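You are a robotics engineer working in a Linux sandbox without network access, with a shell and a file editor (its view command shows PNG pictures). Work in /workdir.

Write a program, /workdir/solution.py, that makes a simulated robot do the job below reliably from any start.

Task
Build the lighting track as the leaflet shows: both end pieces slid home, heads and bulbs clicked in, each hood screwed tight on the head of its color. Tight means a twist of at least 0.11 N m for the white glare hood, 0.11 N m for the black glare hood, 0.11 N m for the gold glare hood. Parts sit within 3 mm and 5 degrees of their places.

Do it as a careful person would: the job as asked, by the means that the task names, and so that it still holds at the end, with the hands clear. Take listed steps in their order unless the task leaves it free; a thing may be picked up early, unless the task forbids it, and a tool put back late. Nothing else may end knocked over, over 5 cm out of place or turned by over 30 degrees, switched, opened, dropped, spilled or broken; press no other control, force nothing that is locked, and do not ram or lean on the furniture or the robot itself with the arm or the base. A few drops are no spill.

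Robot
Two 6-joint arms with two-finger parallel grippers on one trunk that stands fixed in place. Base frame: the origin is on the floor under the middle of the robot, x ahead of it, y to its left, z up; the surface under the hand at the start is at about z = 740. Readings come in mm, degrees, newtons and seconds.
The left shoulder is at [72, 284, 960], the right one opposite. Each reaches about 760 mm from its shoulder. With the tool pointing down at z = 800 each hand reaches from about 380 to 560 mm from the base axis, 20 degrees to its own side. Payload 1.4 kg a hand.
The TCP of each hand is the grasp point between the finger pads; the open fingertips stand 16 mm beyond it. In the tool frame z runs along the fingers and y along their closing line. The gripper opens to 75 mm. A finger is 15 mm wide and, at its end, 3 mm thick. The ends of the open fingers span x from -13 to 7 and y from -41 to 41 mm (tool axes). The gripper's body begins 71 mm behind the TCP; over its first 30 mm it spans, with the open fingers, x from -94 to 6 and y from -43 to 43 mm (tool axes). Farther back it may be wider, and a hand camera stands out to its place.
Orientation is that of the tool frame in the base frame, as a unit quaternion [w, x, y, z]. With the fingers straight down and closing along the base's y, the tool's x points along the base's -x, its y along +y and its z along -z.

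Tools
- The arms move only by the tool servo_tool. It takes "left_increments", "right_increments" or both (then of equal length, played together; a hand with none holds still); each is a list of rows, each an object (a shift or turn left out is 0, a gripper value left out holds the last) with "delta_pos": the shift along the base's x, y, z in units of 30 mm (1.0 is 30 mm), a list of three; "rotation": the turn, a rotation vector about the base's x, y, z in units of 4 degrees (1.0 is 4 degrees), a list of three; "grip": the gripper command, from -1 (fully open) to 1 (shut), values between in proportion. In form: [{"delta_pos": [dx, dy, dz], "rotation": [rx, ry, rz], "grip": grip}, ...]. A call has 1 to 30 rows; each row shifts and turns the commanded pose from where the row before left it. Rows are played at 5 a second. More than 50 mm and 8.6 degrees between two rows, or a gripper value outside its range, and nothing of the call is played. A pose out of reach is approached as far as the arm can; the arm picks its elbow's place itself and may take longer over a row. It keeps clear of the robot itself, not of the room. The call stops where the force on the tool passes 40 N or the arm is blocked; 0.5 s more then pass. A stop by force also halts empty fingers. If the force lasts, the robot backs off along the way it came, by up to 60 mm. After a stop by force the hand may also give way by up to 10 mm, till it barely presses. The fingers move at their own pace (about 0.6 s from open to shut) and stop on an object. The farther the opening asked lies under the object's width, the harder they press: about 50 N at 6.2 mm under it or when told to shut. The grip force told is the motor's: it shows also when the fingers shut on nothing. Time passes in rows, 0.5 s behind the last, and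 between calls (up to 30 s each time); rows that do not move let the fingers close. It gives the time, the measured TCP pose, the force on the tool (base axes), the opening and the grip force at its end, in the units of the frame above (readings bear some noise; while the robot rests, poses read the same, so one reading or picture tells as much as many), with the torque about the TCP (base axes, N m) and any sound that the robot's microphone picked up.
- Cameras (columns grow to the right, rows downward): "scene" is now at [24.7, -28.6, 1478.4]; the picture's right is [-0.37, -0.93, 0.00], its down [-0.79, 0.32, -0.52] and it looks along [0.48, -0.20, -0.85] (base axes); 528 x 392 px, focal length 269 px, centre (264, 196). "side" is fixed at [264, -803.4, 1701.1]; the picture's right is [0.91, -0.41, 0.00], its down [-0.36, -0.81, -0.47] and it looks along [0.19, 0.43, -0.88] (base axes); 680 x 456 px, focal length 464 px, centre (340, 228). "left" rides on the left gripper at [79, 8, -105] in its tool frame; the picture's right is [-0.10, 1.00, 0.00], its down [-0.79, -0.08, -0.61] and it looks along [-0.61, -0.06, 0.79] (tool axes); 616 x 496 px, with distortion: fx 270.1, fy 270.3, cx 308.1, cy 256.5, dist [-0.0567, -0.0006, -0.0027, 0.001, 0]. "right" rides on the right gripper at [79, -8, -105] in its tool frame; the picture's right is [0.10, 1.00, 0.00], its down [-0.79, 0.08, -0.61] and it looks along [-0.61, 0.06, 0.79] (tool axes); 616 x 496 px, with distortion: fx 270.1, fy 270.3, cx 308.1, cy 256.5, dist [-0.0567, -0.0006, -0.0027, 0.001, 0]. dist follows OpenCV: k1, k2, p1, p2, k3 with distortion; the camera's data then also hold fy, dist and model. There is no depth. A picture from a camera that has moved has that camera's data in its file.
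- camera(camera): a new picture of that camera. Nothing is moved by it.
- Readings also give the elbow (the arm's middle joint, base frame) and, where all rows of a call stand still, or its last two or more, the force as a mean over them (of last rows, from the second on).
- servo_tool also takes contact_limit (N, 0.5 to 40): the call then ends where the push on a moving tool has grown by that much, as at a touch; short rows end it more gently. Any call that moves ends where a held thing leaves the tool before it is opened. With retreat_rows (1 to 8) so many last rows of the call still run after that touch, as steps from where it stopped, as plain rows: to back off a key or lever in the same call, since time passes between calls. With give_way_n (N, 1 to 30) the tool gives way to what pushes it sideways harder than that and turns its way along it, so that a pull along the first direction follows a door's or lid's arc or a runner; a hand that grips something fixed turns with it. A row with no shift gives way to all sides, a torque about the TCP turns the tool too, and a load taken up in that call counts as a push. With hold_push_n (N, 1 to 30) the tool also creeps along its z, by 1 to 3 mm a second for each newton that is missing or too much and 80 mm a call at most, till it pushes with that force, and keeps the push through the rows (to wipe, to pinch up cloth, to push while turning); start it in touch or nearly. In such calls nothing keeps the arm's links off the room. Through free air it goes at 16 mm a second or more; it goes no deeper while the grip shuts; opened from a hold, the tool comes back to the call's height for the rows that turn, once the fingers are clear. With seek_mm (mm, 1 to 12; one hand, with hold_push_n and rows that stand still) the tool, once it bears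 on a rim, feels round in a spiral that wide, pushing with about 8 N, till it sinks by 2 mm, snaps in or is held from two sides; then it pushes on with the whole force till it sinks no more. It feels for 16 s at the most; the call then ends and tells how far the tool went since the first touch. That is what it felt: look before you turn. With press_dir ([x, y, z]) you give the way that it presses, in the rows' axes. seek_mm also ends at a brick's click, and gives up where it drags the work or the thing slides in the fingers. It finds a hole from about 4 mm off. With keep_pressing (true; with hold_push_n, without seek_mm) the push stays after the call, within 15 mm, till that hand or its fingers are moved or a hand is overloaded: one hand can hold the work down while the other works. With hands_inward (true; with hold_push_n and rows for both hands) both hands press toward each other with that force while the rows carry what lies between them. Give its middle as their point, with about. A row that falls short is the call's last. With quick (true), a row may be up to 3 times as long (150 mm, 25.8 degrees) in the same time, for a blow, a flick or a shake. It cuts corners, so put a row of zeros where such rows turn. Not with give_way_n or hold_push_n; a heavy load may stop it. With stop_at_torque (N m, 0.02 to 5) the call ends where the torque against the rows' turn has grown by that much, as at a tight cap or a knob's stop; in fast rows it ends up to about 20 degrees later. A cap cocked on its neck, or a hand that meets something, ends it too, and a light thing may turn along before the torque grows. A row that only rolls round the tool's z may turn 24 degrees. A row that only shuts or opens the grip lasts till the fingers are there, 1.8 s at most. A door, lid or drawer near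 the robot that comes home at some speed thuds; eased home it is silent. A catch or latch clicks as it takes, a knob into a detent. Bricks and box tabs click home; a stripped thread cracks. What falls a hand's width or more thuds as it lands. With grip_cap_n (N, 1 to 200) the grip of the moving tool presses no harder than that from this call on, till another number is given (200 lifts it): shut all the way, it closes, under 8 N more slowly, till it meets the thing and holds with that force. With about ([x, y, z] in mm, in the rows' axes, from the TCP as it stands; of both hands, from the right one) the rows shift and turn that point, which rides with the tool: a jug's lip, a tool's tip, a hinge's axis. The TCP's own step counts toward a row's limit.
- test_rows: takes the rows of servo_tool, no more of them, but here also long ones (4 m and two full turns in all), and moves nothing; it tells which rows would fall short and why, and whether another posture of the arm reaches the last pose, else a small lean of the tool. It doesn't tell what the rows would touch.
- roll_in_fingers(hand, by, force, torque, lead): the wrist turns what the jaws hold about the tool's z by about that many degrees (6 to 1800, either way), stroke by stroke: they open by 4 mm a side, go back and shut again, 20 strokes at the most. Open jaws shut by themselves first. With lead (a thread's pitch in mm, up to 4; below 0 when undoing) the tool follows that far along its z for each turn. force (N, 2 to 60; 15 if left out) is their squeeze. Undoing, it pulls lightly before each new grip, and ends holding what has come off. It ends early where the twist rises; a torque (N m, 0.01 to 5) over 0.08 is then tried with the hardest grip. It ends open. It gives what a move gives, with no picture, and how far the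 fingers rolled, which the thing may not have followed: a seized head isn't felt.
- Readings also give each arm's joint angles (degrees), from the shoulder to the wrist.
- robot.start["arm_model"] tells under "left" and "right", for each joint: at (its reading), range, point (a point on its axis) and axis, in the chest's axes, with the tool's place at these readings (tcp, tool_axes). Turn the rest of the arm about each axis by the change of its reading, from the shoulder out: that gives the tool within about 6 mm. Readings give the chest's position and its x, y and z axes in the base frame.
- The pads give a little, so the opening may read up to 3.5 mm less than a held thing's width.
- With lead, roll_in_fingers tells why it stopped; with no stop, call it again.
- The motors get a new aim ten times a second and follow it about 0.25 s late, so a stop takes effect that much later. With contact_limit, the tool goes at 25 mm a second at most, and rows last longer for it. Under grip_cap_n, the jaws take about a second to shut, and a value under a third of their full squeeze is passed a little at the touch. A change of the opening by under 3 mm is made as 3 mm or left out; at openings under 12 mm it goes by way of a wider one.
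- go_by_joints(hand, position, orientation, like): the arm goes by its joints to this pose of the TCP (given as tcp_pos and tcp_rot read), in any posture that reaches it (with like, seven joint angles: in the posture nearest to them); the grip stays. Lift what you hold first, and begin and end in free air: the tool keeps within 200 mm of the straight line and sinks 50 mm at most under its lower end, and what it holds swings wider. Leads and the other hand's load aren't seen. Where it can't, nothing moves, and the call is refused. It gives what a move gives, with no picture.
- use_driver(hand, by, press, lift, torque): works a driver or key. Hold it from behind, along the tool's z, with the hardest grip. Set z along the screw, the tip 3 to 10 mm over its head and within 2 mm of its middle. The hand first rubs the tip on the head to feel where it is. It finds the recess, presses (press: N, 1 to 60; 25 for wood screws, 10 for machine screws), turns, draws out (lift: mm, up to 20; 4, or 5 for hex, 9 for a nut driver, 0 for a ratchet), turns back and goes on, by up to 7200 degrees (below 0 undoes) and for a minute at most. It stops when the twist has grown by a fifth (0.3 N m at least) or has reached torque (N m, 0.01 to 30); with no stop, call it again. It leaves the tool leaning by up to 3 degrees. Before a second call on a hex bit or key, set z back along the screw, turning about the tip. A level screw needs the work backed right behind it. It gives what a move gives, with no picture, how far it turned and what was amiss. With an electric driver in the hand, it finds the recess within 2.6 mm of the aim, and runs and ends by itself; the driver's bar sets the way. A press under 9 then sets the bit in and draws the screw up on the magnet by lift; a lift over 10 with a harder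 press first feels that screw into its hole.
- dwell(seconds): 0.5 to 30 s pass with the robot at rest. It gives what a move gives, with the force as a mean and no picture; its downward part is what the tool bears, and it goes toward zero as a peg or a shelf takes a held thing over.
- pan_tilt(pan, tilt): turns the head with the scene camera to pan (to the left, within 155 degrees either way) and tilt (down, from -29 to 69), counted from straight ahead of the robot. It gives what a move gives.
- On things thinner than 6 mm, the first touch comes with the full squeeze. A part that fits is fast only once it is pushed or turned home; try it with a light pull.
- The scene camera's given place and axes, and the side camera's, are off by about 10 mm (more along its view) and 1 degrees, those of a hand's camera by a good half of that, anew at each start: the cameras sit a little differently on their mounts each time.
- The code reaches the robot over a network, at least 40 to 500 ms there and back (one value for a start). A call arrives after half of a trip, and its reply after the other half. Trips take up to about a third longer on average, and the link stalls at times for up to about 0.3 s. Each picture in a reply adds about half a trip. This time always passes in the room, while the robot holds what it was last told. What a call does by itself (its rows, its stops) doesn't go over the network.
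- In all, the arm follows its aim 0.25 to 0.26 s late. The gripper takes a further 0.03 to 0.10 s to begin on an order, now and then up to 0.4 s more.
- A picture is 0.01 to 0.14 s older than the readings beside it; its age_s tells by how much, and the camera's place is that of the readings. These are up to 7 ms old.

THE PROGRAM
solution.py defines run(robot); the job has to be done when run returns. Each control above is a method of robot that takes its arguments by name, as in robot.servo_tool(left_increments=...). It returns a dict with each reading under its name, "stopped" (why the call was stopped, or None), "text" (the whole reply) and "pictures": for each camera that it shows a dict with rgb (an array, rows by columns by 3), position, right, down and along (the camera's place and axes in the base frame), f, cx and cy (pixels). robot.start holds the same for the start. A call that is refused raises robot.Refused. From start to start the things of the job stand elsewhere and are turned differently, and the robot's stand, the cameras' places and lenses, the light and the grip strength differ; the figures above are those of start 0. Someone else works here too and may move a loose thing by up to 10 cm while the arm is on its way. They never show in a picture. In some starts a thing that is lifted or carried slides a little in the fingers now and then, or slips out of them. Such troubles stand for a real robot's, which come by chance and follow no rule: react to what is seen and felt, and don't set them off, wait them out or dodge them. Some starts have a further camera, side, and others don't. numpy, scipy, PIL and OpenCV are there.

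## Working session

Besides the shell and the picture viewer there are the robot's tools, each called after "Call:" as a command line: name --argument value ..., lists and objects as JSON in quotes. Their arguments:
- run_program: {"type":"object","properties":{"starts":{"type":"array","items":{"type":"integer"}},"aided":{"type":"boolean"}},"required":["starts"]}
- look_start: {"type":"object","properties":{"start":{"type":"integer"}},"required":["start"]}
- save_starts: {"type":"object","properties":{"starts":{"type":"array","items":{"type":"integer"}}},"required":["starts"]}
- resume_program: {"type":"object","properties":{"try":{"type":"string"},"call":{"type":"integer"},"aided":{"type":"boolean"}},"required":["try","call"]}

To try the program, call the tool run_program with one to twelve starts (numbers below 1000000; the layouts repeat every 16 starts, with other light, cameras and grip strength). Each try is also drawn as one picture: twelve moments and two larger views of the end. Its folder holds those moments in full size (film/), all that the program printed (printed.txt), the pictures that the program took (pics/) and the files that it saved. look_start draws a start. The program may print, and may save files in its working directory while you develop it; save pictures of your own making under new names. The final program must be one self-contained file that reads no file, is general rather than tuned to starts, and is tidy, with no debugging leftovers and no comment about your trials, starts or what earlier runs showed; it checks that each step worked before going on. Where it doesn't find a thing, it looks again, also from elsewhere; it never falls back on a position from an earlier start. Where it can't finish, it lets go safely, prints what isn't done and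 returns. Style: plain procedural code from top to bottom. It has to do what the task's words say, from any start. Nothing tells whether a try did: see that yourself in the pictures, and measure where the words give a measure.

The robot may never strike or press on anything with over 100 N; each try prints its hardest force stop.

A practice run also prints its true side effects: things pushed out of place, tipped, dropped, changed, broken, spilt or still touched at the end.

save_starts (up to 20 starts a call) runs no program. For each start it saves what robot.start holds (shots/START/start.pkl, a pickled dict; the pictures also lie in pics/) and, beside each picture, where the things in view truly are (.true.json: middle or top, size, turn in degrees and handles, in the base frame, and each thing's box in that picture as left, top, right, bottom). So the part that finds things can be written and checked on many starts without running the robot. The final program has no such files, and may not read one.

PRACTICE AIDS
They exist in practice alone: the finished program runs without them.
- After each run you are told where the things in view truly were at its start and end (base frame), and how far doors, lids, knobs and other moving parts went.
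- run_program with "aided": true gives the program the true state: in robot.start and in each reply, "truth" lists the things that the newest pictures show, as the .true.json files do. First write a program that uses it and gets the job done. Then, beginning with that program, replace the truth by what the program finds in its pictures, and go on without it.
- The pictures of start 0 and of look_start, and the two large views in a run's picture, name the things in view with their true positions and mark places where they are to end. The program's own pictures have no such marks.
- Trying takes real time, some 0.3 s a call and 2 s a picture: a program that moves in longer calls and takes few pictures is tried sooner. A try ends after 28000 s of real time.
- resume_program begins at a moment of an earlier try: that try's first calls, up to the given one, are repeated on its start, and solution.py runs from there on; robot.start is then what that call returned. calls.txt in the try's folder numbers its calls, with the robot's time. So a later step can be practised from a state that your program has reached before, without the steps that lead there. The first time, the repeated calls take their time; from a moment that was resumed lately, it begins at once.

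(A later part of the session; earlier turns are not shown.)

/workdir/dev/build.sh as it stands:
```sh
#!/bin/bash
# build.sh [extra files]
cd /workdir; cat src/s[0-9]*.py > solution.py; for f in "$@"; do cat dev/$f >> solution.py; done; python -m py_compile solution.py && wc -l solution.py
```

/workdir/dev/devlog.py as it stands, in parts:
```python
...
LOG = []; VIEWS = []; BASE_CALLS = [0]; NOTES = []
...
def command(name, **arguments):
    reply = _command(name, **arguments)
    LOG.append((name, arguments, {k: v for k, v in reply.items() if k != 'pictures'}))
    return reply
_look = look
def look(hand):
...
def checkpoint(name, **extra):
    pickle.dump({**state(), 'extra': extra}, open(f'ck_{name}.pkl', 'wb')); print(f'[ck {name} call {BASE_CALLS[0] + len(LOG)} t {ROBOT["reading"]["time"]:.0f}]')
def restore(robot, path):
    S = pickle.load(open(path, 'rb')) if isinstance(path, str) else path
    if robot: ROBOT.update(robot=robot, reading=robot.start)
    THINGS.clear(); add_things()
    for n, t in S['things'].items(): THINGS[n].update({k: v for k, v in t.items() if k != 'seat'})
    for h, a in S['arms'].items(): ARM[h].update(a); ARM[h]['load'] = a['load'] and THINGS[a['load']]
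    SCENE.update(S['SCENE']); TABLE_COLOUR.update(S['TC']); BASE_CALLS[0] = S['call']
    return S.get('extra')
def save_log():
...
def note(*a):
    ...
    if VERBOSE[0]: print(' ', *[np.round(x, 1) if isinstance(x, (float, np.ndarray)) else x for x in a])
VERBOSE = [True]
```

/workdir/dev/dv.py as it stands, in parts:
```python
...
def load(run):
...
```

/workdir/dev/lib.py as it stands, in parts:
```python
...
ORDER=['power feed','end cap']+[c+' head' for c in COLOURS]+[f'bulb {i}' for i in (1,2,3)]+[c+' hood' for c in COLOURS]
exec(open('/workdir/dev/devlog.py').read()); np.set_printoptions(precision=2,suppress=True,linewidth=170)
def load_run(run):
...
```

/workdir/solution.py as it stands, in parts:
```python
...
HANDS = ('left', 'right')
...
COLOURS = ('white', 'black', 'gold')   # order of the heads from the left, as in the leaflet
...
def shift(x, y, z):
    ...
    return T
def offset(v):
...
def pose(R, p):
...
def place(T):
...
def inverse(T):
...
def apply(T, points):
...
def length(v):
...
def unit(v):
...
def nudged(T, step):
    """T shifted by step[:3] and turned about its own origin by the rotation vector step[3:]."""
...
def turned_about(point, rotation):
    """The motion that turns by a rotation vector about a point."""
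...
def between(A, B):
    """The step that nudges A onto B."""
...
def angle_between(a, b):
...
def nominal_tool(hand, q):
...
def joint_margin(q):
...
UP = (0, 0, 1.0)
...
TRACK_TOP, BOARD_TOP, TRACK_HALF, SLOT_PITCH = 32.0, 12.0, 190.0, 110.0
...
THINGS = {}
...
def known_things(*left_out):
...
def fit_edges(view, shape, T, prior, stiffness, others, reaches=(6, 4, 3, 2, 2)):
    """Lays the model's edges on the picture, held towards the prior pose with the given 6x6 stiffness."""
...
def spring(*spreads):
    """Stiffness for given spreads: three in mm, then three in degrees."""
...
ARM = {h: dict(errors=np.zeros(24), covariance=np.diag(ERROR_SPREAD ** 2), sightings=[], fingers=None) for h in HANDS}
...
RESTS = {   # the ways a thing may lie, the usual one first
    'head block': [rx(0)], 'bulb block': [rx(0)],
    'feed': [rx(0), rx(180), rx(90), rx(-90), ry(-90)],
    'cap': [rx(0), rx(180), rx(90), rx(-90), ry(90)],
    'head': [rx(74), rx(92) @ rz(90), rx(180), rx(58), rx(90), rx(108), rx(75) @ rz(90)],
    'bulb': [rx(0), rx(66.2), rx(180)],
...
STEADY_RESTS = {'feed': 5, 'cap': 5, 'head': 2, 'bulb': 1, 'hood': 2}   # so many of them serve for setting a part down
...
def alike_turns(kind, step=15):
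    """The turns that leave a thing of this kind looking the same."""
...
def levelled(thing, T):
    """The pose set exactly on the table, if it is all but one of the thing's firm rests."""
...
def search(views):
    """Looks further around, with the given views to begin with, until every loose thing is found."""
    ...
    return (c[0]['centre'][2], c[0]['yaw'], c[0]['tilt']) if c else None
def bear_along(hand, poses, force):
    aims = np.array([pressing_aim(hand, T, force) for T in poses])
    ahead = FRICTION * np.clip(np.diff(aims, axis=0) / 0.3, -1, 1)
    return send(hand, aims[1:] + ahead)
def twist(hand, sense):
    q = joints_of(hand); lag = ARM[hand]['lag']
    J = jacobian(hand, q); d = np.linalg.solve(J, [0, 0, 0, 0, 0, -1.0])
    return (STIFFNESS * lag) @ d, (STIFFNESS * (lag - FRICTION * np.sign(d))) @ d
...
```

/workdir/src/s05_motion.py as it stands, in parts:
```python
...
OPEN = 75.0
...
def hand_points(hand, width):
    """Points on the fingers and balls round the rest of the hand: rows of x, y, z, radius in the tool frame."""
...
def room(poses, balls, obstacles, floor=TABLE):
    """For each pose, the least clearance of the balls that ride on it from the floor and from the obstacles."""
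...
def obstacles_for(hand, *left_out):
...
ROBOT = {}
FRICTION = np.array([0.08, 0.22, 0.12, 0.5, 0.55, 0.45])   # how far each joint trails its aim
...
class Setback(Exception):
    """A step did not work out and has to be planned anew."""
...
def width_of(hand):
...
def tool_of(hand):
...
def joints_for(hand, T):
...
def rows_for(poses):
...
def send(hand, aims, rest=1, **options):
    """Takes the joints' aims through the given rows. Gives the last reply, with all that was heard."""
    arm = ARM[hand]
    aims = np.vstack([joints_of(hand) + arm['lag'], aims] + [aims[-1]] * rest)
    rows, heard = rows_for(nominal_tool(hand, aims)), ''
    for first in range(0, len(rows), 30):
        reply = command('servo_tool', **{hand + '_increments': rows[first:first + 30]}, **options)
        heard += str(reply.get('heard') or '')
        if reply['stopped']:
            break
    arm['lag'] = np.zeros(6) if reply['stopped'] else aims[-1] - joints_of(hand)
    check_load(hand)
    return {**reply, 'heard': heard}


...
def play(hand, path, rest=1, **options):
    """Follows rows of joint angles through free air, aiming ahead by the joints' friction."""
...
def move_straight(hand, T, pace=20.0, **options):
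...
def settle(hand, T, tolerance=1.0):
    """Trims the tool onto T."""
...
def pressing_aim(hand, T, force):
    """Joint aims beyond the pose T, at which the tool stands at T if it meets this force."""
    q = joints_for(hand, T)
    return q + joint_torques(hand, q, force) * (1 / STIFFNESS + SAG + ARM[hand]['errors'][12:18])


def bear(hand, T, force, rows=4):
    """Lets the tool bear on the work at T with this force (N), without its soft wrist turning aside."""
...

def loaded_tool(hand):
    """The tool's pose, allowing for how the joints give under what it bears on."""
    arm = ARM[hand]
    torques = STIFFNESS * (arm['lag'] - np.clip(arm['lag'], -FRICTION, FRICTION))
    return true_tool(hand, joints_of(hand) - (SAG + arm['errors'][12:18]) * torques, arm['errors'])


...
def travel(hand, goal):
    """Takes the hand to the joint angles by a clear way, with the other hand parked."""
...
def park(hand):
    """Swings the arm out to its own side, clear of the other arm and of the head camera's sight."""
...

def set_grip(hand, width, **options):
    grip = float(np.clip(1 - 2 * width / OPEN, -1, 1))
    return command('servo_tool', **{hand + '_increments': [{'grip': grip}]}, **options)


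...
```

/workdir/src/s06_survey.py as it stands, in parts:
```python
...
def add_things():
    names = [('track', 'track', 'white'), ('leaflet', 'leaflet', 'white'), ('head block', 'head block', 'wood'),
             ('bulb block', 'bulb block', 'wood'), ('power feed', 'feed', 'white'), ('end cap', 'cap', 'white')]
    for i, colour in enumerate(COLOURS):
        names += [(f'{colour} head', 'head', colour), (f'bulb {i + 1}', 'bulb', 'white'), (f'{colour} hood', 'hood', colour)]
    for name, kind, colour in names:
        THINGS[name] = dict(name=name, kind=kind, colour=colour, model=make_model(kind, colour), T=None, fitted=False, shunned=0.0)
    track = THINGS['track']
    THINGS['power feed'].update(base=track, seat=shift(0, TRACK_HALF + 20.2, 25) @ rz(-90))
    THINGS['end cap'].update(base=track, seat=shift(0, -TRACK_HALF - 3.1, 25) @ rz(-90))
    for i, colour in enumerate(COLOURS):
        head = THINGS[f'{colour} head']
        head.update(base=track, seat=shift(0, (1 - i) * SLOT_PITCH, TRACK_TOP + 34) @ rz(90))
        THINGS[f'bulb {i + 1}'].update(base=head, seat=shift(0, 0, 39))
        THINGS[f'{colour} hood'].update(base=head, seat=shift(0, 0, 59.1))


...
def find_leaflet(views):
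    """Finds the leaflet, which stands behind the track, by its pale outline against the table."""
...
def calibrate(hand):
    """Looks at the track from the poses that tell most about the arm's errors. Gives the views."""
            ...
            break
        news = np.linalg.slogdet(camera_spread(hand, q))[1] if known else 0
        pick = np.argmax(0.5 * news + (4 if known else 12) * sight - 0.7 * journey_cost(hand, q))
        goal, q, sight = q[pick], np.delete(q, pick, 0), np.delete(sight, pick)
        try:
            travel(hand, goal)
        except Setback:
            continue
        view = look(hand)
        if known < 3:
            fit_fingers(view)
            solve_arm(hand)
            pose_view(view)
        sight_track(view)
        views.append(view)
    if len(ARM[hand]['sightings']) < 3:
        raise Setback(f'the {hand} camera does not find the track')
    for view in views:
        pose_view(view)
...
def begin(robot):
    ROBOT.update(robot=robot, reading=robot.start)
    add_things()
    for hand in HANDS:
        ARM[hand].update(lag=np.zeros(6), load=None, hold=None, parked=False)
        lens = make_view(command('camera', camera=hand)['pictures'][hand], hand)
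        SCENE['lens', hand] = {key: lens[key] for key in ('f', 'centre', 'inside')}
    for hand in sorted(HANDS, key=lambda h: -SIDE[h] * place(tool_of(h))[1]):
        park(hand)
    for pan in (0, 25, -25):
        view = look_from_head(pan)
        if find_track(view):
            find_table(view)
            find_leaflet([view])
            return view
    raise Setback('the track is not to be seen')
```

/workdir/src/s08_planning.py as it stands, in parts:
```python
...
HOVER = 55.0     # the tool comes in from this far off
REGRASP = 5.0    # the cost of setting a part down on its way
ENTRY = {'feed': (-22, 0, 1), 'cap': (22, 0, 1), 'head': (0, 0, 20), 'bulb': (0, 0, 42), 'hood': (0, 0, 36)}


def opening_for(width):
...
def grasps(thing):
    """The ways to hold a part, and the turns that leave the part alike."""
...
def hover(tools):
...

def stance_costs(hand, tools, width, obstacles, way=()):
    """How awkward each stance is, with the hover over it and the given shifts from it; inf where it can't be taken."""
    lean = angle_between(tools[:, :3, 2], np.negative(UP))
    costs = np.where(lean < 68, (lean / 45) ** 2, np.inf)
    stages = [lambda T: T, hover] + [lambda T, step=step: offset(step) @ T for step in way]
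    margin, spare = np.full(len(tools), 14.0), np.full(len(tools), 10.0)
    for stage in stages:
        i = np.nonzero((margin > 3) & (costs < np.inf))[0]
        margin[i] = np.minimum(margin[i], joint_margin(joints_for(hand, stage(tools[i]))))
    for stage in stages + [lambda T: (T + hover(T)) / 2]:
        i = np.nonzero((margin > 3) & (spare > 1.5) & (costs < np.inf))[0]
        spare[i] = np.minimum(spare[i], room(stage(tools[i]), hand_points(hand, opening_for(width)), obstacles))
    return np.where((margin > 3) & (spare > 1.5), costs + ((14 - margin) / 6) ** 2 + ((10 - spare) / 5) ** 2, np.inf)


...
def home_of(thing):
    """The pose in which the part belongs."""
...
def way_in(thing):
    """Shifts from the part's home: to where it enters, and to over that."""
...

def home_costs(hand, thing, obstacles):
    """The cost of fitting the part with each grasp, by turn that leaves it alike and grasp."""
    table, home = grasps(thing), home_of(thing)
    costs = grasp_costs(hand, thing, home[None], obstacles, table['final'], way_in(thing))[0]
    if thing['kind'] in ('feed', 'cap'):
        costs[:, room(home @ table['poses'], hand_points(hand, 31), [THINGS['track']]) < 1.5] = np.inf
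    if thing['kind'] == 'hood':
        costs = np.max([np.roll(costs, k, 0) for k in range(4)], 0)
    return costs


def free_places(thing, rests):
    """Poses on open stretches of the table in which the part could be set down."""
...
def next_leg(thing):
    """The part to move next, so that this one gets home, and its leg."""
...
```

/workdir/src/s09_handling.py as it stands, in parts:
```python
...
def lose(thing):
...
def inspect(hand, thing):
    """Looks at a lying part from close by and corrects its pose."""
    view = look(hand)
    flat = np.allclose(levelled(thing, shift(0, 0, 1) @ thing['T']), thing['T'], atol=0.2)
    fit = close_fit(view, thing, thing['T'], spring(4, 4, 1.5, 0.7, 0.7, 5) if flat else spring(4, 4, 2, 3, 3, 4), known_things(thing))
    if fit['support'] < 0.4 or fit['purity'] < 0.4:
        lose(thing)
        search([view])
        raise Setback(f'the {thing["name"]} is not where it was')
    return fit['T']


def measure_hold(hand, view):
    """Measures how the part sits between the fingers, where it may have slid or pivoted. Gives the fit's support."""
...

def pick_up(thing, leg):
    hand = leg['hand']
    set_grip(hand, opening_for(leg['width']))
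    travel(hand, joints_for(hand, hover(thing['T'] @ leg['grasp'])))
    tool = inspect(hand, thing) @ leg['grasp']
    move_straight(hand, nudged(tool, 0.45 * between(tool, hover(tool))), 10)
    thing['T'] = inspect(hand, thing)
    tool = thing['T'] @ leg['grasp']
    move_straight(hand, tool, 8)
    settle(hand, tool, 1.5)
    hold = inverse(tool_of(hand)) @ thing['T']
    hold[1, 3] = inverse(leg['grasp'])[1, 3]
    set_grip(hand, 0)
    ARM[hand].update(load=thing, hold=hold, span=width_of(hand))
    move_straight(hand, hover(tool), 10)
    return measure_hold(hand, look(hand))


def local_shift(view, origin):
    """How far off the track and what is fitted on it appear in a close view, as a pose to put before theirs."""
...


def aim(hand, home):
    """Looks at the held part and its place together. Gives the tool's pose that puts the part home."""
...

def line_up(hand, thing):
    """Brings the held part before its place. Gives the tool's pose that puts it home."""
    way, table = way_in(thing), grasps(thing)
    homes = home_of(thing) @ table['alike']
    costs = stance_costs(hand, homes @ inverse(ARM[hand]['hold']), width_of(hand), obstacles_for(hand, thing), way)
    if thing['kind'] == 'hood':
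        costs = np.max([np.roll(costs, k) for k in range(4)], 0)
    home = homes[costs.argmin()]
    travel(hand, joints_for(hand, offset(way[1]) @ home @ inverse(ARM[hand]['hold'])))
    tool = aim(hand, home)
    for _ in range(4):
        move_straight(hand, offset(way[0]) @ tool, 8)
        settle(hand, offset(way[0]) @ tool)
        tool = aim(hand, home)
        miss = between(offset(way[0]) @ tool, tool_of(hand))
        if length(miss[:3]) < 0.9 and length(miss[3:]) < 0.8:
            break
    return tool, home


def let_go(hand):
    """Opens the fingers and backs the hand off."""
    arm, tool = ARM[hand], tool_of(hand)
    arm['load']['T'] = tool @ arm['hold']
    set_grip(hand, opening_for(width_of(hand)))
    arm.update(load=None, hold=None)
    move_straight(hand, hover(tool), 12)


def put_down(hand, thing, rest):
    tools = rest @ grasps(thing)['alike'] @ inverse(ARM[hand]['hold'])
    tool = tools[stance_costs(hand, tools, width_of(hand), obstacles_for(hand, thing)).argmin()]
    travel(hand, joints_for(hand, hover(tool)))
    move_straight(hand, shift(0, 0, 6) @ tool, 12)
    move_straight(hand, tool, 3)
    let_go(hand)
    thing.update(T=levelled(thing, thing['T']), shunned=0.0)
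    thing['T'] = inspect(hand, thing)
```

```bash
cd /workdir
python - <<'E'
p='/workdir/src/s06_survey.py'; s=open(p).read()
s=s.replace("shift(0, 0, 59.1)","shift(0, 0, 60.3)")
s=s.replace("ARM[hand].update(lag=np.zeros(6), load=None, hold=None, parked=False)","ARM[hand].update(lag=np.zeros(6), load=None, hold=None, parked=False, heard='')")
open(p,'w').write(s)

p='/workdir/src/s05_motion.py'; s=open(p).read()
s=s.replace('''    """Takes the joints' aims through the given rows. Gives the last reply, with all that was heard."""''','''    """Takes the joints' aims through the given rows. Gives the last reply."""''')
s=s.replace("rows, heard = rows_for(nominal_tool(hand, aims)), ''","rows = rows_for(nominal_tool(hand, aims))")
s=s.replace("        heard += str(reply.get('heard') or '')","        arm['heard'] += str(reply.get('heard') or '')")
s=s.replace("    return {**reply, 'heard': heard}","    return reply")
s=s.replace('''def loaded_tool(hand):''','''def bear_along(hand, poses, force):
    """Like bear for a row of poses from the present one on, aiming ahead by the joints' friction."""
    aims = np.array([pressing_aim(hand, T, force) for T in poses])
    return send(hand, aims[1:] + FRICTION * np.clip(np.diff(aims, axis=0) / 0.3, -1, 1))


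def loaded_tool(hand):''')
s=s.replace('''    q = joints_for(hand, T)
    return q + joint_torques''','''    q = joints_for(hand, T)
    if joint_margin(q) < 0:
        raise Setback('a pose is out of reach')
    return q + joint_torques''')
s=s.replace('''def set_grip(hand, width, **options):
    grip = float(np.clip(1 - 2 * width / OPEN, -1, 1))
    return command('servo_tool', **{hand + '_increments': [{'grip': grip}]}, **options)''','''def set_grip(hand, width, squeeze=200):
    grip = float(np.clip(1 - 2 * width / OPEN, -1, 1))
    command('servo_tool', **{hand + '_increments': [{'grip': grip}]}, grip_cap_n=squeeze)''')
open(p,'w').write(s)

p='/workdir/src/s08_planning.py'; s=open(p).read()
s=s.replace('''def home_costs(hand, thing, obstacles):''','''def nearest_home(thing):
    """Of the poses in which the part belongs, the one that is turned most like the part."""
    homes = home_of(thing) @ alike_turns(thing['kind'], 1)
    return homes[length(between(homes, thing['T'])[:, 3:]).argmin()]


def entered(thing):
    """Whether the part is already on the last, guided stretch of its way home."""
    miss, back = between(nearest_home(thing), thing['T']), unit(way_in(thing)[0])
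    short = miss[:3] @ back
    return -4 < short < RIM[thing['kind']] - 2 and length(miss[:3] - short * back) < 3.5 and length(miss[3:]) < 7


def home_costs(hand, thing, obstacles):''')
s=s.replace("'hood': (0, 0, 36)}\n","'hood': (0, 0, 35)}\nRIM = {'feed': 14.0, 'cap': 14.0, 'head': 10.5, 'bulb': 15.0, 'hood': 26.7}   # so far from home a part begins to enter\n")
s=s.replace("ENTRY = {'feed'","ENTRY = {'feed'")
s=s.replace('''    if thing['kind'] == 'hood':
        costs = np.max([np.roll(costs, k, 0) for k in range(4)], 0)
    return costs
''','''    return with_strokes(costs) if thing['kind'] == 'hood' else costs


def with_strokes(costs):
    """The costs of stances round a hood, allowing for the room that the hand needs to turn it."""
    onward = np.array([np.roll(costs, k, 0) for k in range(9)])
    return onward[:4].max(0) + 0.4 * np.cumsum(onward == np.inf, 0).astype(bool).sum(0)
''')
open(p,'w').write(s)

p='/workdir/src/s09_handling.py'; s=open(p).read()
s=s.replace('''    if fit['support'] < 0.4 or fit['purity'] < 0.4:
        lose(thing)
        search([view])
        raise''','''    if fit['support'] < 0.4 or fit['purity'] < 0.4 and not entered(thing):
        lose(thing)
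        raise''')
a=s.index('def pick_up'); b=s.index('def local_shift')
s=s[:a]+'''def take_hold(thing, leg):
    """Closes the fingers on a part, looking at it twice on the way."""
    hand = leg['hand']
    set_grip(hand, opening_for(leg['width']))
    travel(hand, joints_for(hand, hover(thing['T'] @ leg['grasp'])))
    thing['T'] = inspect(hand, thing)
    tool = thing['T'] @ leg['grasp']
    move_straight(hand, nudged(tool, 0.45 * between(tool, hover(tool))), 10)
    thing['T'] = inspect(hand, thing)
    tool = thing['T'] @ leg['grasp']
    move_straight(hand, tool, 8)
    settle(hand, tool, 1.5)
    hold = inverse(tool_of(hand)) @ thing['T']
    hold[1, 3] = inverse(leg['grasp'])[1, 3]
    set_grip(hand, 0)
    if not -7 < width_of(hand) - leg['width'] < 4:
        set_grip(hand, opening_for(leg['width']))
        back_off(hand)
        raise Setback(f'the fingers missed the {thing["name"]}')
    ARM[hand].update(load=thing, hold=hold, span=width_of(hand))


def back_off(hand):
    """Draws the hand straight away from the work, as far as the arm allows."""
    tool = tool_of(hand)
    for share in (1, 0.6, 0.3):
        for step in (place(hover(tool)) - place(tool), -HOVER * tool[:3, 2], [0, 0, HOVER]):
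            T = offset(share * np.array(step)) @ tool
            if joint_margin(joints_for(hand, T)) > 1.5:
                return move_straight(hand, T, 10)


def check_hold(hand):
    """Looks at the held part to see how it sits in the fingers. Gives the view."""
    view = look(hand)
    support = measure_hold(hand, view)
    note('hold', support)
    if support < 0.4:
        raise Setback(f'the {ARM[hand]["load"]["name"]} sits badly in the fingers')
    return view


'''+s[b:]
s=s.replace('''    view = look(hand)
    measure_hold(hand, view)
    return local_shift(view, place(home)) @ home''','''    return local_shift(check_hold(hand), place(home)) @ home''')
a=s.index('def line_up')
s=s[:a]+'''def line_up(hand, thing):
    """Brings the held part before its place. Gives its home pose and the tool's pose that puts it there."""
    way, homes = way_in(thing), home_of(thing) @ grasps(thing)['alike']
    costs = stance_costs(hand, homes @ inverse(ARM[hand]['hold']), width_of(hand), obstacles_for(hand, thing), way, need=-1)
    costs = with_strokes(costs) if thing['kind'] == 'hood' else costs
    if costs.min() == np.inf:
        raise Setback(f'the {thing["name"]} cannot be fitted as it is held')
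    home = homes[costs.argmin()]
    travel(hand, joints_for(hand, offset(way[1]) @ home @ inverse(ARM[hand]['hold'])))
    tool = aim(hand, home)
    for _ in range(4):
        move_straight(hand, offset(way[0]) @ tool, 8)
        settle(hand, offset(way[0]) @ tool)
        tool = aim(hand, home)
        miss = between(offset(way[0]) @ tool, tool_of(hand))
        if length(miss[:3]) < 2 and length(miss[3:]) < 1.5:
            break
    return home, tool


def let_go(hand):
    """Opens the fingers and backs the hand off."""
    arm = ARM[hand]
    if arm['load']:
        arm['load']['T'] = tool_of(hand) @ arm['hold']
    arm.update(load=None, hold=None)
    set_grip(hand, opening_for(width_of(hand)))
    back_off(hand)


def put_down(hand, planned=None):
    """Sets the held part down in the planned pose or, failing that, on any free place."""
    thing = ARM[hand]['load']
    rests = free_places(thing, RESTS[thing['kind']][:STEADY_RESTS[thing['kind']]])
    rests = (np.concatenate([rests] if planned is None else [planned[None], rests])[:, None] @ grasps(thing)['alike']).reshape(-1, 4, 4)
    tools = rests @ inverse(ARM[hand]['hold'])
    costs = stance_costs(hand, tools, width_of(hand), obstacles_for(hand, thing), need=-1) + length(place(tools) - place(tool_of(hand))) / 300
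    if planned is not None:
        costs += 10 * (length(place(rests) - place(planned)) > 1) + angle_between(rests[:, :3, 2], planned[:3, 2]) / 20
    if costs.min() == np.inf:
        raise Setback(f'there is no place for the {thing["name"]}')
    rest = rests[costs.argmin()]
    travel(hand, joints_for(hand, hover(rest @ inverse(ARM[hand]['hold']))))
    measure_hold(hand, look(hand))
    tool = rest @ inverse(ARM[hand]['hold'])
    move_straight(hand, shift(0, 0, 6) @ tool, 12)
    move_straight(hand, tool, 3)
    let_go(hand)
    thing.update(T=levelled(thing, thing['T']), shunned=0.0)
    thing['T'] = levelled(thing, inspect(hand, thing))
'''
open(p,'w').write(s)

p='/workdir/src/s08_planning.py'; s=open(p).read()
s=s.replace("def stance_costs(hand, tools, width, obstacles, way=()):","def stance_costs(hand, tools, width, obstacles, way=(), need=1.5):")
s=s.replace("(spare > 1.5)","(spare > need)").replace("np.where(lean < 68,","np.where(lean < 71 - 2 * need,")
open(p,'w').write(s)
E
cat > src/s10_fitting.py <<'E'


# ---------------------------------------------------------------- fitting
# Here tool is always the pose of the tool that puts the held part home.

NO_FORCE = np.zeros(3)
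ON_BOARD = np.array([0, 0, -5.0])   # keeps an end piece down while it slides
TAPS = [(0, 0), (1.2, 0), (-1.2, 0), (0, 1.2), (0, -1.2), (1.5, 1.5), (-1.5, -1.5), (-1.5, 1.5), (1.5, -1.5)]
TIGHT = 0.25    # the twist (N m) that a hood is given: the 0.11 asked for, and a margin for the reading


def way_left(hand, tool):
    """Where the tool stands, counted from the given pose."""
    return between(tool, loaded_tool(hand))[:3]


def relax(hand):
    """Stops bearing on the work, so that the hand does not spring when it opens."""
    bear(hand, loaded_tool(hand), NO_FORCE)


def forward(thing):
    """The direction in which an end piece slides home."""
    return -unit(way_in(thing)[0] * [1, 1, 0])


def sliding_stance(thing, tool, short, aside=0.0):
    """The tool's pose with an end piece on the board, so far short of home; its nose dips to clear the track's lip."""
    ahead = forward(thing)
    across = np.cross(UP, ahead)
    mouth = apply(THINGS['track']['T'], [0, -np.sign(ahead[1]) * TRACK_HALF, BOARD_TOP])
    return offset(aside * across - short * ahead - UP) @ turned_about(mouth, across * min(3, 0.3 * short)) @ tool


def slide(hand, thing, tool, forces, least, aside=0.0):
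    """Pushes an end piece along the board with each of the forces. Gives how far short of home it is then."""
    ahead = forward(thing)
    for force in forces:
        short = max(-way_left(hand, tool) @ ahead - 6, least)
        bear(hand, sliding_stance(thing, tool, short, aside), ON_BOARD + force * ahead)
        note('slide', force, between(tool, loaded_tool(hand)))
    return -way_left(hand, tool) @ ahead


def enter_track(hand, thing, home, tool):
    """Sets an end piece on the board and slides its tongue into the track. Gives the tool's pose, aimed anew if need be."""
    for aside in (0, 1.5, -1.5):
        bear(hand, sliding_stance(thing, tool, 21, aside), ON_BOARD)
        if slide(hand, thing, tool, (3, 4, 5, 7), 6, aside) < RIM[thing['kind']] - 3:
            return tool
        bear(hand, sliding_stance(thing, tool, 24), NO_FORCE)
        move_straight(hand, offset(way_in(thing)[0]) @ shift(0, 0, 2) @ tool, 5)
        tool = aim(hand, home)
    raise Setback(f'the {thing["name"]} does not enter the track')


def hang_at(hand, T):
    """Lowers the tool to T from just above, over and over, until it comes out right. Gives the pose then aimed at."""
    aimed = shift(0, 0, -1.5) @ T
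    for attempt in range(6):
        bear(hand, shift(0, 0, 7) @ aimed, NO_FORCE)
        bear(hand, aimed, NO_FORCE)
        miss = between(T, tool_of(hand))
        note('hang', miss)
        if attempt == 5 or length(miss[:2]) < 0.5 + 0.1 * attempt and abs(miss[2]) < 1.2 and length(miss[3:]) < 1:
            return aimed
        aimed = nudged(aimed, -0.65 * np.clip(miss, -2.5, 2.5))


def enter_from_above(hand, thing, home, tool):
    """Sets the part down lightly at one spot after another until it sinks in. Gives the tool's pose, aimed anew if need be."""
    rim = RIM[thing['kind']]
    for spot in TAPS:
        aimed = hang_at(hand, offset(home_of(thing)[:3, :2] @ spot + [0, 0, rim + 1.5]) @ tool)
        bear(hand, shift(0, 0, -3.5) @ aimed, NO_FORCE)
        bear(hand, shift(0, 0, -5) @ aimed, [0, 0, -5])
        note('tap', way_left(hand, tool))
        if way_left(hand, tool)[2] < rim - 3:
            return tool
        bear(hand, shift(0, 0, 8) @ aimed, NO_FORCE)
        tool = aim(hand, home)
    raise Setback(f'the {thing["name"]} does not go in')


def press_down(hand, tool, most):
    """Presses the held part down, harder as long as it resists, up to the most force. Tells whether it clicked."""
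    trim, force, height = np.zeros(3), 3, way_left(hand, tool)[2]
    while force <= most and 'snap' not in ARM[hand]['heard']:
        bear(hand, offset(trim + [0, 0, max(height - 3, -1)]) @ tool, [0, 0, -force])
        note('press', force, between(tool, loaded_tool(hand)), ARM[hand]['heard'])
        miss = way_left(hand, tool)
        if length(miss[:2]) > 6 or miss[2] < -6:
            break
        force += 0 if height - miss[2] > 2 else 3
        trim, height = np.clip(trim - 0.5 * miss * [1, 1, 0], -6, 6), miss[2]
    return 'snap' in ARM[hand]['heard']


def holds_fast(hand):
    """Tries the held part with a light pull."""
    relax(hand)
    start = tool_of(hand)
    bear(hand, shift(0, 0, 4) @ start, [0, 0, 3])
    return way_left(hand, start)[2] < 2.5


def stroke_range(hand, thing, stance):
    """The angles about a hood's axis between which the hand can turn it."""
    angles = np.arange(-150, 151, 5.0)
    tools = stance(angles)
    blocked = angles[(joint_margin(joints_for(hand, tools)) < 6) | (room(tools, hand_points(hand, OPEN), obstacles_for(hand, thing)) < 4)]
    low, high = max([*blocked[blocked < -20], -155]) + 5, min([*blocked[blocked > 0], 155]) - 5
    low = max(low, min(-75, high - 150))
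    return low, min(high, low + 150)


def screw_tight(hand, thing, tool):
    """Screws a hood on stroke by stroke. The grip is light, so that it slips before the thread can come to harm."""
    arm = ARM[hand]
    axis = place(tool @ arm['hold'])

    def stance(angle):
        return shift(0, 0, 3) @ turned_about(axis, np.multiply.outer(angle, UP)) @ tool

    low, high = stroke_range(hand, thing, stance)
    thing['T'] = tool_of(hand) @ arm['hold']
    arm.update(load=None, hold=None)
    angle, turned, twists = 0.0, 0.0, []
    while turned < 2200:
        set_grip(hand, 0, squeeze=14 if turned < 1500 else 24)
        for end in np.linspace(angle, low, int(np.ceil((angle - low) / 38)) + 1)[1:]:
            reply = bear_along(hand, stance(np.linspace(angle, end, int((angle - end) / 4) + 2)), [0, 0, -4 if turned < 200 else -1])
            angle, turned = end, turned + angle - end
            twists.append(reply[hand + '_ft_torque'][2])
            note('twist', turned, twists[-1], between(stance(angle), tool_of(hand)))
            idle = np.median([0.1, 0.1] + twists[:-2])
            if len(twists) > 1 and min(twists[-2:]) - idle > TIGHT:
                return True
        relax(hand)
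        set_grip(hand, OPEN)
        play(hand, joints_for(hand, stance(np.linspace(angle, high, int((high - angle) / 7) + 2)[1:])))
        settle(hand, stance(high), 1.5)
        angle = high
    return False


def fit(hand, thing):
    """Takes the held part home, lets go and looks whether it sits as it should."""
    kind, resumed = thing['kind'], entered(thing)
    ARM[hand]['heard'] = ''
    if resumed:
        home = nearest_home(thing)
        tool = aim(hand, home)
    else:
        back_off(hand)
        check_hold(hand)
        home, tool = line_up(hand, thing)
        ARM[hand]['heard'] = ''
        mark(thing, 'lined', hand=hand, home=home, tool=tool)
        tool = (enter_track if kind in ('feed', 'cap') else enter_from_above)(hand, thing, home, tool)
    if kind in ('feed', 'cap'):
        fast = slide(hand, thing, tool, (10, 14, 18, 22), 0) < 5
    elif kind == 'hood':
        press_down(hand, tool, 6)
        if way_left(hand, tool)[2] > 10:
            raise Setback(f'the {thing["name"]} does not come down to its thread')
        fast = screw_tight(hand, thing, tool)
    else:
        fast = press_down(hand, tool, 30) or holds_fast(hand)
        if not fast and not resumed:
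            raise Setback(f'the {thing["name"]} does not click in')
    relax(hand)
    let_go(hand)
    if not (sits_home(hand, thing) and fast):
        raise Setback(f'the {thing["name"]} is not fast in its place')
    thing.update(T=home_of(thing), fitted=True)


def sits_home(hand, thing):
    """Looks at a part at its place and corrects its pose. Tells whether it is home."""
    view, home = look(hand), nearest_home(thing)
    seen, back = local_shift(view, place(home)), unit(way_in(thing)[0])
    starts = [seen @ offset(short * back) @ home for short in np.arange(0, RIM[thing['kind']], 3)]
    fits = [fit_edges(view, thing['model'], T, T, spring(3, 3, 3, 3, 3, 3), known_things(thing), (5, 4, 3, 2, 2)) for T in starts]
    best = max(fits, key=lambda fit: fit['support'] - 0.004 * length(between(starts[0], fit['T'])[:3]))
    miss = between(starts[0], best['T'])
    note('seat', best['support'], best['count'], miss)
    if best['support'] < 0.4:
        lose(thing)
        return False
    thing['T'] = inverse(seen) @ best['T']
    return miss[:3] @ back < 1.8 and length(miss[:3]) < 3 and length(miss[3:]) < 4.5
E
cat > src/s11_job.py <<'E'


# ---------------------------------------------------------------- the job

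STEPS = (['power feed', 'end cap'] + [f'{colour} head' for colour in COLOURS]
         + ['bulb 1', 'bulb 2', 'bulb 3'] + [f'{colour} hood' for colour in COLOURS])


def survey(robot):
    """Calibrates both arms and finds every thing on the table."""
    begin(robot)
    views = [view for hand in HANDS for view in calibrate(hand)]
    find_leaflet(views)
    search(views)
    bulbs = [t for t in THINGS.values() if t['kind'] == 'bulb' and t['T'] is not None]
    for bulb, T in zip(bulbs, sorted((t['T'] for t in bulbs), key=lambda T: -T[1, 3])):
        bulb['T'] = T


def shun(thing, leg):
    """Makes grasps like the one that has just failed less welcome."""
    table = grasps(thing)
    alike = length(between(leg['grasp'], table['alike'][:, None] @ table['poses'])[..., 3:]) < 25
    thing['shunned'] = thing['shunned'] + 3 * alike * (np.array(HANDS) == leg['hand'])[:, None, None]


def free_hands():
    """Sets down what the hands hold, after a step that went wrong."""
    for hand in HANDS:
        if ARM[hand]['load']:
            relax(hand)
            ARM[hand]['load']['T'] = tool_of(hand) @ ARM[hand]['hold']
            if ARM[hand]['load']['kind'] in ('feed', 'cap') and entered(ARM[hand]['load']):
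                let_go(hand)
                continue
            back_off(hand)
            measure_hold(hand, look(hand))
            put_down(hand)


def advance(thing):
    """Does the next thing that brings the part nearer to being fitted."""
    free_hands()
    if thing['T'] is None:
        search([])
        if thing['T'] is None:
            raise Setback(f'the {thing["name"]} is not to be seen')
    part, leg = next_leg(thing)
    note('leg', part['name'], leg['hand'], leg['cost'], leg['rest'] is not None, angle_between((part['T'] @ leg['grasp'])[:3, 2], [0, 0, -1]))
    try:
        take_hold(part, leg)
        if leg['rest'] is None:
            fit(leg['hand'], part)
        else:
            back_off(leg['hand'])
            check_hold(leg['hand'])
            put_down(leg['hand'], leg['rest'])
    except Setback:
        shun(part, leg)
        raise


def install(thing):
    for _ in range(12):
        try:
            advance(thing)
        except Setback as setback:
            print(f'Trying again: {setback}.')
        if thing['fitted']:
            return
    raise Setback(f'the {thing["name"]} could not be fitted')


def clear_hands():
    for step in [free_hands] + [lambda hand=hand: park(hand) for hand in HANDS]:
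        try:
            step()
        except Setback as setback:
            print(f'While clearing the hands: {setback}.')


def run(robot):
    try:
        survey(robot)
        for name in STEPS:
            install(THINGS[name])
    except Setback as setback:
        print(f'Giving up: {setback}.')
    clear_hands()
    undone = [name for name in STEPS if not THINGS[name]['fitted']]
    print('Not done: ' + ', '.join(undone) + '.' if undone else 'The lighting track is built.')
E
cat >> dev/devlog.py <<'E'
def mark(thing, what, **extra):
    checkpoint(thing['name'].replace(' ', '') + '_' + what, **extra)
E
python - <<'E'
p='/workdir/dev/devlog.py'; s=open(p).read()
s=s.replace("""; print(f'[ck {name} call {BASE_CALLS[0] + len(LOG)} t {ROBOT["reading"]["time"]:.0f}]')""","""; note('ck', name, ROBOT['reading']['time'])""")
s=s.replace("for h, a in S['arms'].items(): ARM[h].update(a);","for h, a in S['arms'].items(): ARM[h].update({'heard': '', **a});")
s=s.replace("VERBOSE = [True]","VERBOSE = [False]")
open(p,'w').write(s)
E
cat > dev/notes.py <<'E'
import pickle,sys,numpy as np
np.set_printoptions(precision=1,suppress=True,linewidth=200)
D=pickle.load(open(f'/workdir/runs/{sys.argv[1]}/log.pkl','rb')); kinds=sys.argv[2].split(',') if len(sys.argv)>2 and sys.argv[2]!='all' else None
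lo,hi=(int(sys.argv[3]),int(sys.argv[4])) if len(sys.argv)>4 else (0,1e9)
for n in D['notes']:
    if (kinds is None or n[1] in kinds) and lo<=n[0]<=hi: print(*[round(float(x),2) if isinstance(x,float) else x for x in n])
E
cat > dev/e12.py <<'E'
def run(robot):
    X = restore(robot, '/workdir/runs/020_start10/ck_whitehood.pkl'); hand = X['hand']
    try:
        for name in ('bulb 1', 'bulb 2', 'bulb 3'): THINGS[name]['T'] = home_of(THINGS[name])
        fit(hand, THINGS['white hood'])
        for name in STEPS[-2:]: install(THINGS[name])
        clear_hands()
    finally:
        save_log()
E
sed -i 's#src/s\[0-9\]\*.py#src/s[0-9]*.py#' dev/build.sh; dev/build.sh devlog.py e12.py; python -m pyflakes solution.py 2>/dev/null | head
```

```text
2114 solution.py
```

Call:
resume_program --try "020_start10" --call 450 --aided true

```text
start 10: the program crashed; ended at 1441 s after 163 calls; force stops 0; side effects: none; picture: runs/024_start10/film.png
truly, at the start (base frame, mm): power feed middle [220.0, 436.0, 753.0], turned 8.0 degrees; end cap middle [356.0, -64.0, 753.0], turned -49.0 degrees; white track head middle [330.0, 218.0, 766.0], turned -150.0 degrees; black track head middle [595.0, 501.0, 766.0], turned -21.0 degrees; gold track head middle [353.0, 705.0, 766.0], turned -137.0 degrees; spot bulb middle [597.0, 220.0, 765.0], turned -138.0 degrees; spot bulb middle [502.0, 358.0, 765.0], turned -91.0 degrees; spot bulb middle [213.0, 185.0, 765.0], turned -154.0 degrees; white glare hood middle [532.0, -187.0, 763.0], turned 55.0 degrees; black glare hood middle [607.0, -69.0, 763.0], turned 66.0 degrees; gold glare hood middle [342.0, -214.0, 763.0], turned 120.0 degrees; bulb block middle [540.0, 206.0, 751.0], turned -87.0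 degrees; head block middle [511.0, 540.0, 751.0], turned -90.0 degrees
truly, at the end (base frame, mm): power feed middle [411.0, 490.0, 765.0], turned -91.0 degrees; end cap middle [412.0, 77.0, 765.0], turned -90.0 degrees; white track head middle [213.0, 492.0, 771.0], turned -102.0 degrees; black track head middle [411.0, 271.0, 805.0], turned 90.0 degrees; gold track head middle [411.0, 160.0, 806.0], turned 91.0 degrees; spot bulb middle [411.0, 160.0, 844.0], turned 63.0 degrees; spot bulb middle [411.0, 271.0, 844.0], turned 179.0 degrees; spot bulb middle [221.0, 530.0, 770.0], turned 168.0 degrees; white glare hood middle [225.0, 551.0, 769.0], turned 168.0 degrees; black glare hood middle [607.0, -69.0, 763.0], turned 66.0 degrees; gold glare hood middle [342.0, -214.0, 763.0], turned 120.0 degrees; bulb block middle [540.0, 206.0, 751.0], turned -87.0 degrees; head block middle [511.0, 540.0, 751.0], turned -90.0 degrees; leaflet middle [788.0, 223.0, 873.0], turned -92.0 degrees
Traceback (most recent call last):
  File "solution.py", line 2110, in run
    fit(hand, THINGS['white hood'])
    ~~~^^^^^^^^^^^^^^^^^^^^^^^^^^^^
  File "solution.py", line 1944, in fit
    raise Setback(f'the {thing["name"]} is not fast in its place')
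<run_path>.Setback: the white hood is not fast in its place
```

```bash
cd /workdir; python dev/notes.py 024_start10 all | cut -c1-120 | head -90
```

```text
452 hold 0.83
454 hold 0.84
459 hold 0.86
459 ck whitehood_lined 985.3
461 hang [-1.6  0.1  0.2  0.5  0.8  0.1]
463 hang [-1.5  1.4 -0.3  0.2 -0.1  0.2]
465 hang [-0.7  0.2 -0.5  0.2  0.1  0.1]
467 tap [-0.9 -1.5 17.6]
468 press 3 [-1.2 -1.  13.3 -0.4  0.3 -0.3] 
469 press 3 [-1.3 -0.5  9.2 -0.4  0.2 -0.1] 
470 press 3 [-0.3  0.6  6.6  0.   0.1 -0. ] 
471 press 3 [-0.3  0.8  3.5  0.2  0.1  0. ] 
472 press 3 [ 0.2  1.6  2.9  0.6 -0.1  0.1] 
473 press 6 [ 1.1  1.5  3.6  1.3 -0.4  0.2] 
475 twist 33.75 0.08 [-1.2  0.5 -0.2 -0.1 -0.2  0.4]
476 twist 67.5 0.12 [ 0.   0.8 -1.1 -0.3 -0.3  0.7]
477 twist 101.25 0.08 [-0.6  1.3 -0.8 -0.2 -0.1  0.5]
478 twist 135.0 0.07 [-0.7  0.1 -1.1 -0.6  0.7  0.3]
483 twist 172.5 0.13 [-0.5  0.4 -1.1  0.1 -0.3 -0. ]
484 twist 210.0 0.06 [-1.1  0.4 -1.7 -0.2  0.1  0.3]
485 twist 247.5 0.08 [-0.2  0.8 -1.2 -0.3 -0.1  0.4]
486 twist 285.0 0.04 [-0.7  0.6 -0.8 -0.4  0.6  0.1]
492 twist 322.5 0.1 [-0.9  0.6 -0.   0.1 -0.1  0.7]
493 twist 360.0 0.1 [-0.4  0.4 -0.7  0.4 -0.3  0.5]
494 twist 397.5 0.1 [ 0.8  0.4 -0.8  0.1 -0.1  0.6]
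495 twist 435.0 0.05 [-0.9 -0.9 -0.8 -0.3  0.1  0.3]
501 twist 472.5 0.06 [-0.6  0.4  0.4  0.2 -0.4  0.5]
502 twist 510.0 0.09 [ 0.5 -0.2 -0.1  0.5 -0.6  0.3]
503 twist 547.5 0.09 [ 0.4  0.2 -0.2  0.1 -0.6  0. ]
504 twist 585.0 0.09 [-1.3 -2.1 -0.3 -0.4 -0.2  0.2]
510 twist 622.5 0.08 [-0.2  0.7  0.6  0.3 -0.3  0.6]
511 twist 660.0 0.12 [-0.9  0.6 -0.1  0.3 -0.6  0.6]
512 twist 697.5 0.1 [-0.8  0.7 -0.4 -0.1 -0.7  0.7]
513 twist 735.0 0.07 [-2.2 -1.3 -0.6 -0.7 -0.3  0.7]
520 twist 772.5 0.09 [-0.6  0.7  0.5 -0.  -0.6  0.6]
521 twist 810.0 0.1 [ 0.2  0.3 -0.1  0.1 -0.5  0.5]
522 twist 847.5 0.12 [ 0.7 -0.2 -0.3 -0.2 -0.7  0.5]
523 twist 885.0 0.08 [-1.2 -1.9 -0.5 -0.6 -0.1  0.5]
529 twist 922.5 0.13 [-0.8  0.4 -0.4 -0.2  0.2  0.7]
530 twist 960.0 0.11 [-0.7  0.5 -1.1  0.1  0.3  0.9]
531 twist 997.5 0.13 [ 0.2  0.7 -1.2  0.3 -0.   0.5]
532 twist 1035.0 0.05 [-0.6 -0.7 -0.9 -0.1  0.4  0.6]
538 twist 1072.5 0.08 [-1.1  0.  -1.3  0.6 -0.1  0.8]
539 twist 1110.0 0.14 [-1.4  0.3 -1.6  0.6 -0.2  0.8]
540 twist 1147.5 0.11 [-0.6  1.1 -1.8  0.5 -0.4  0.8]
541 twist 1185.0 0.1 [-1.5 -0.2 -1.7  0.1 -0.3  0.4]
548 twist 1222.5 0.24 [-0.4  0.5  0.4 -0.4 -0.6  0.9]
549 twist 1260.0 0.64 [ 1.   1.1  0.5 -1.2 -0.5  1.7]
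550 twist 1297.5 0.27 [ 2.4 -1.5  0.9 -1.  -0.2  0.2]
551 twist 1335.0 0.16 [ 1.1 -5.   1.  -1.5  0.8  0.8]
557 twist 1372.5 0.23 [ 0.7  2.4  1.7  0.1 -1.3  1.5]
558 twist 1410.0 0.32 [ 2.9  0.9  2.2 -0.3 -1.1  1.2]
559 twist 1447.5 0.22 [ 2.6 -6.1  4.1 -2.5 -1.6  0.2]
560 twist 1485.0 -0.02 [-0.3  1.2 -0.4  0.1 -0.7 -0. ]
566 twist 1522.5 0.04 [-5.  -1.2 -3.5  0.2  0.8  0.3]
567 twist 1560.0 0.08 [-4.4 -0.6 -3.8  0.2  0.5  0.9]
568 twist 1597.5 0.05 [-3.2  1.6 -2.9  0.4  0.4  0.9]
569 twist 1635.0 0.09 [-3.2 -0.  -2.4  0.3 -0.2  0.2]
577 twist 1672.5 0.07 [-4.4 -2.  -3.4 -0.1  1.1  0.1]
578 twist 1710.0 0.07 [-4.1 -0.6 -4.2 -0.2  0.9  0.6]
579 twist 1747.5 0.04 [-3.8  0.2 -3.4  0.7  0.7  0.7]
580 twist 1785.0 0.06 [-2.6  0.2 -2.4  0.7 -0.1 -0. ]
586 twist 1822.5 0.07 [-1.4  0.3 -2.9 -0.   0.4  0.3]
587 twist 1860.0 0.1 [-1.6  0.6 -3.  -0.3  0.5  0.9]
588 twist 1897.5 0.09 [-0.9  1.5 -2.4 -0.1  0.5  0.9]
589 twist 1935.0 0.07 [ 1.   1.6 -1.   0.   0.6  0.1]
594 twist 1972.5 0.07 [-1.1 -0.9 -0.8 -0.3  0.4 -0.1]
595 twist 2010.0 0.07 [-1.8 -0.9 -2.2 -0.8  0.4  0.4]
596 twist 2047.5 0.08 [-1.  -0.2 -0.8 -0.1  0.5  0.4]
597 twist 2085.0 0.04 [ 0.3 -0.7  0.2 -0.1  0.2 -0.1]
603 twist 2122.5 0.05 [-3.7 -1.3 -2.2  0.1  0.9  0.4]
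604 twist 2160.0 0.03 [-3.8  0.6 -3.3 -0.1  0.8  0.8]
605 twist 2197.5 0.09 [-2.4 -0.1 -1.6  0.4  0.4  0.6]
606 twist 2235.0 0.09 [-1.3  0.3 -1.   0.5  0.1  0.1]
613 seat 0.3 148.0 [-0.  -0.1 24.   0.1  0.   0. ]
```

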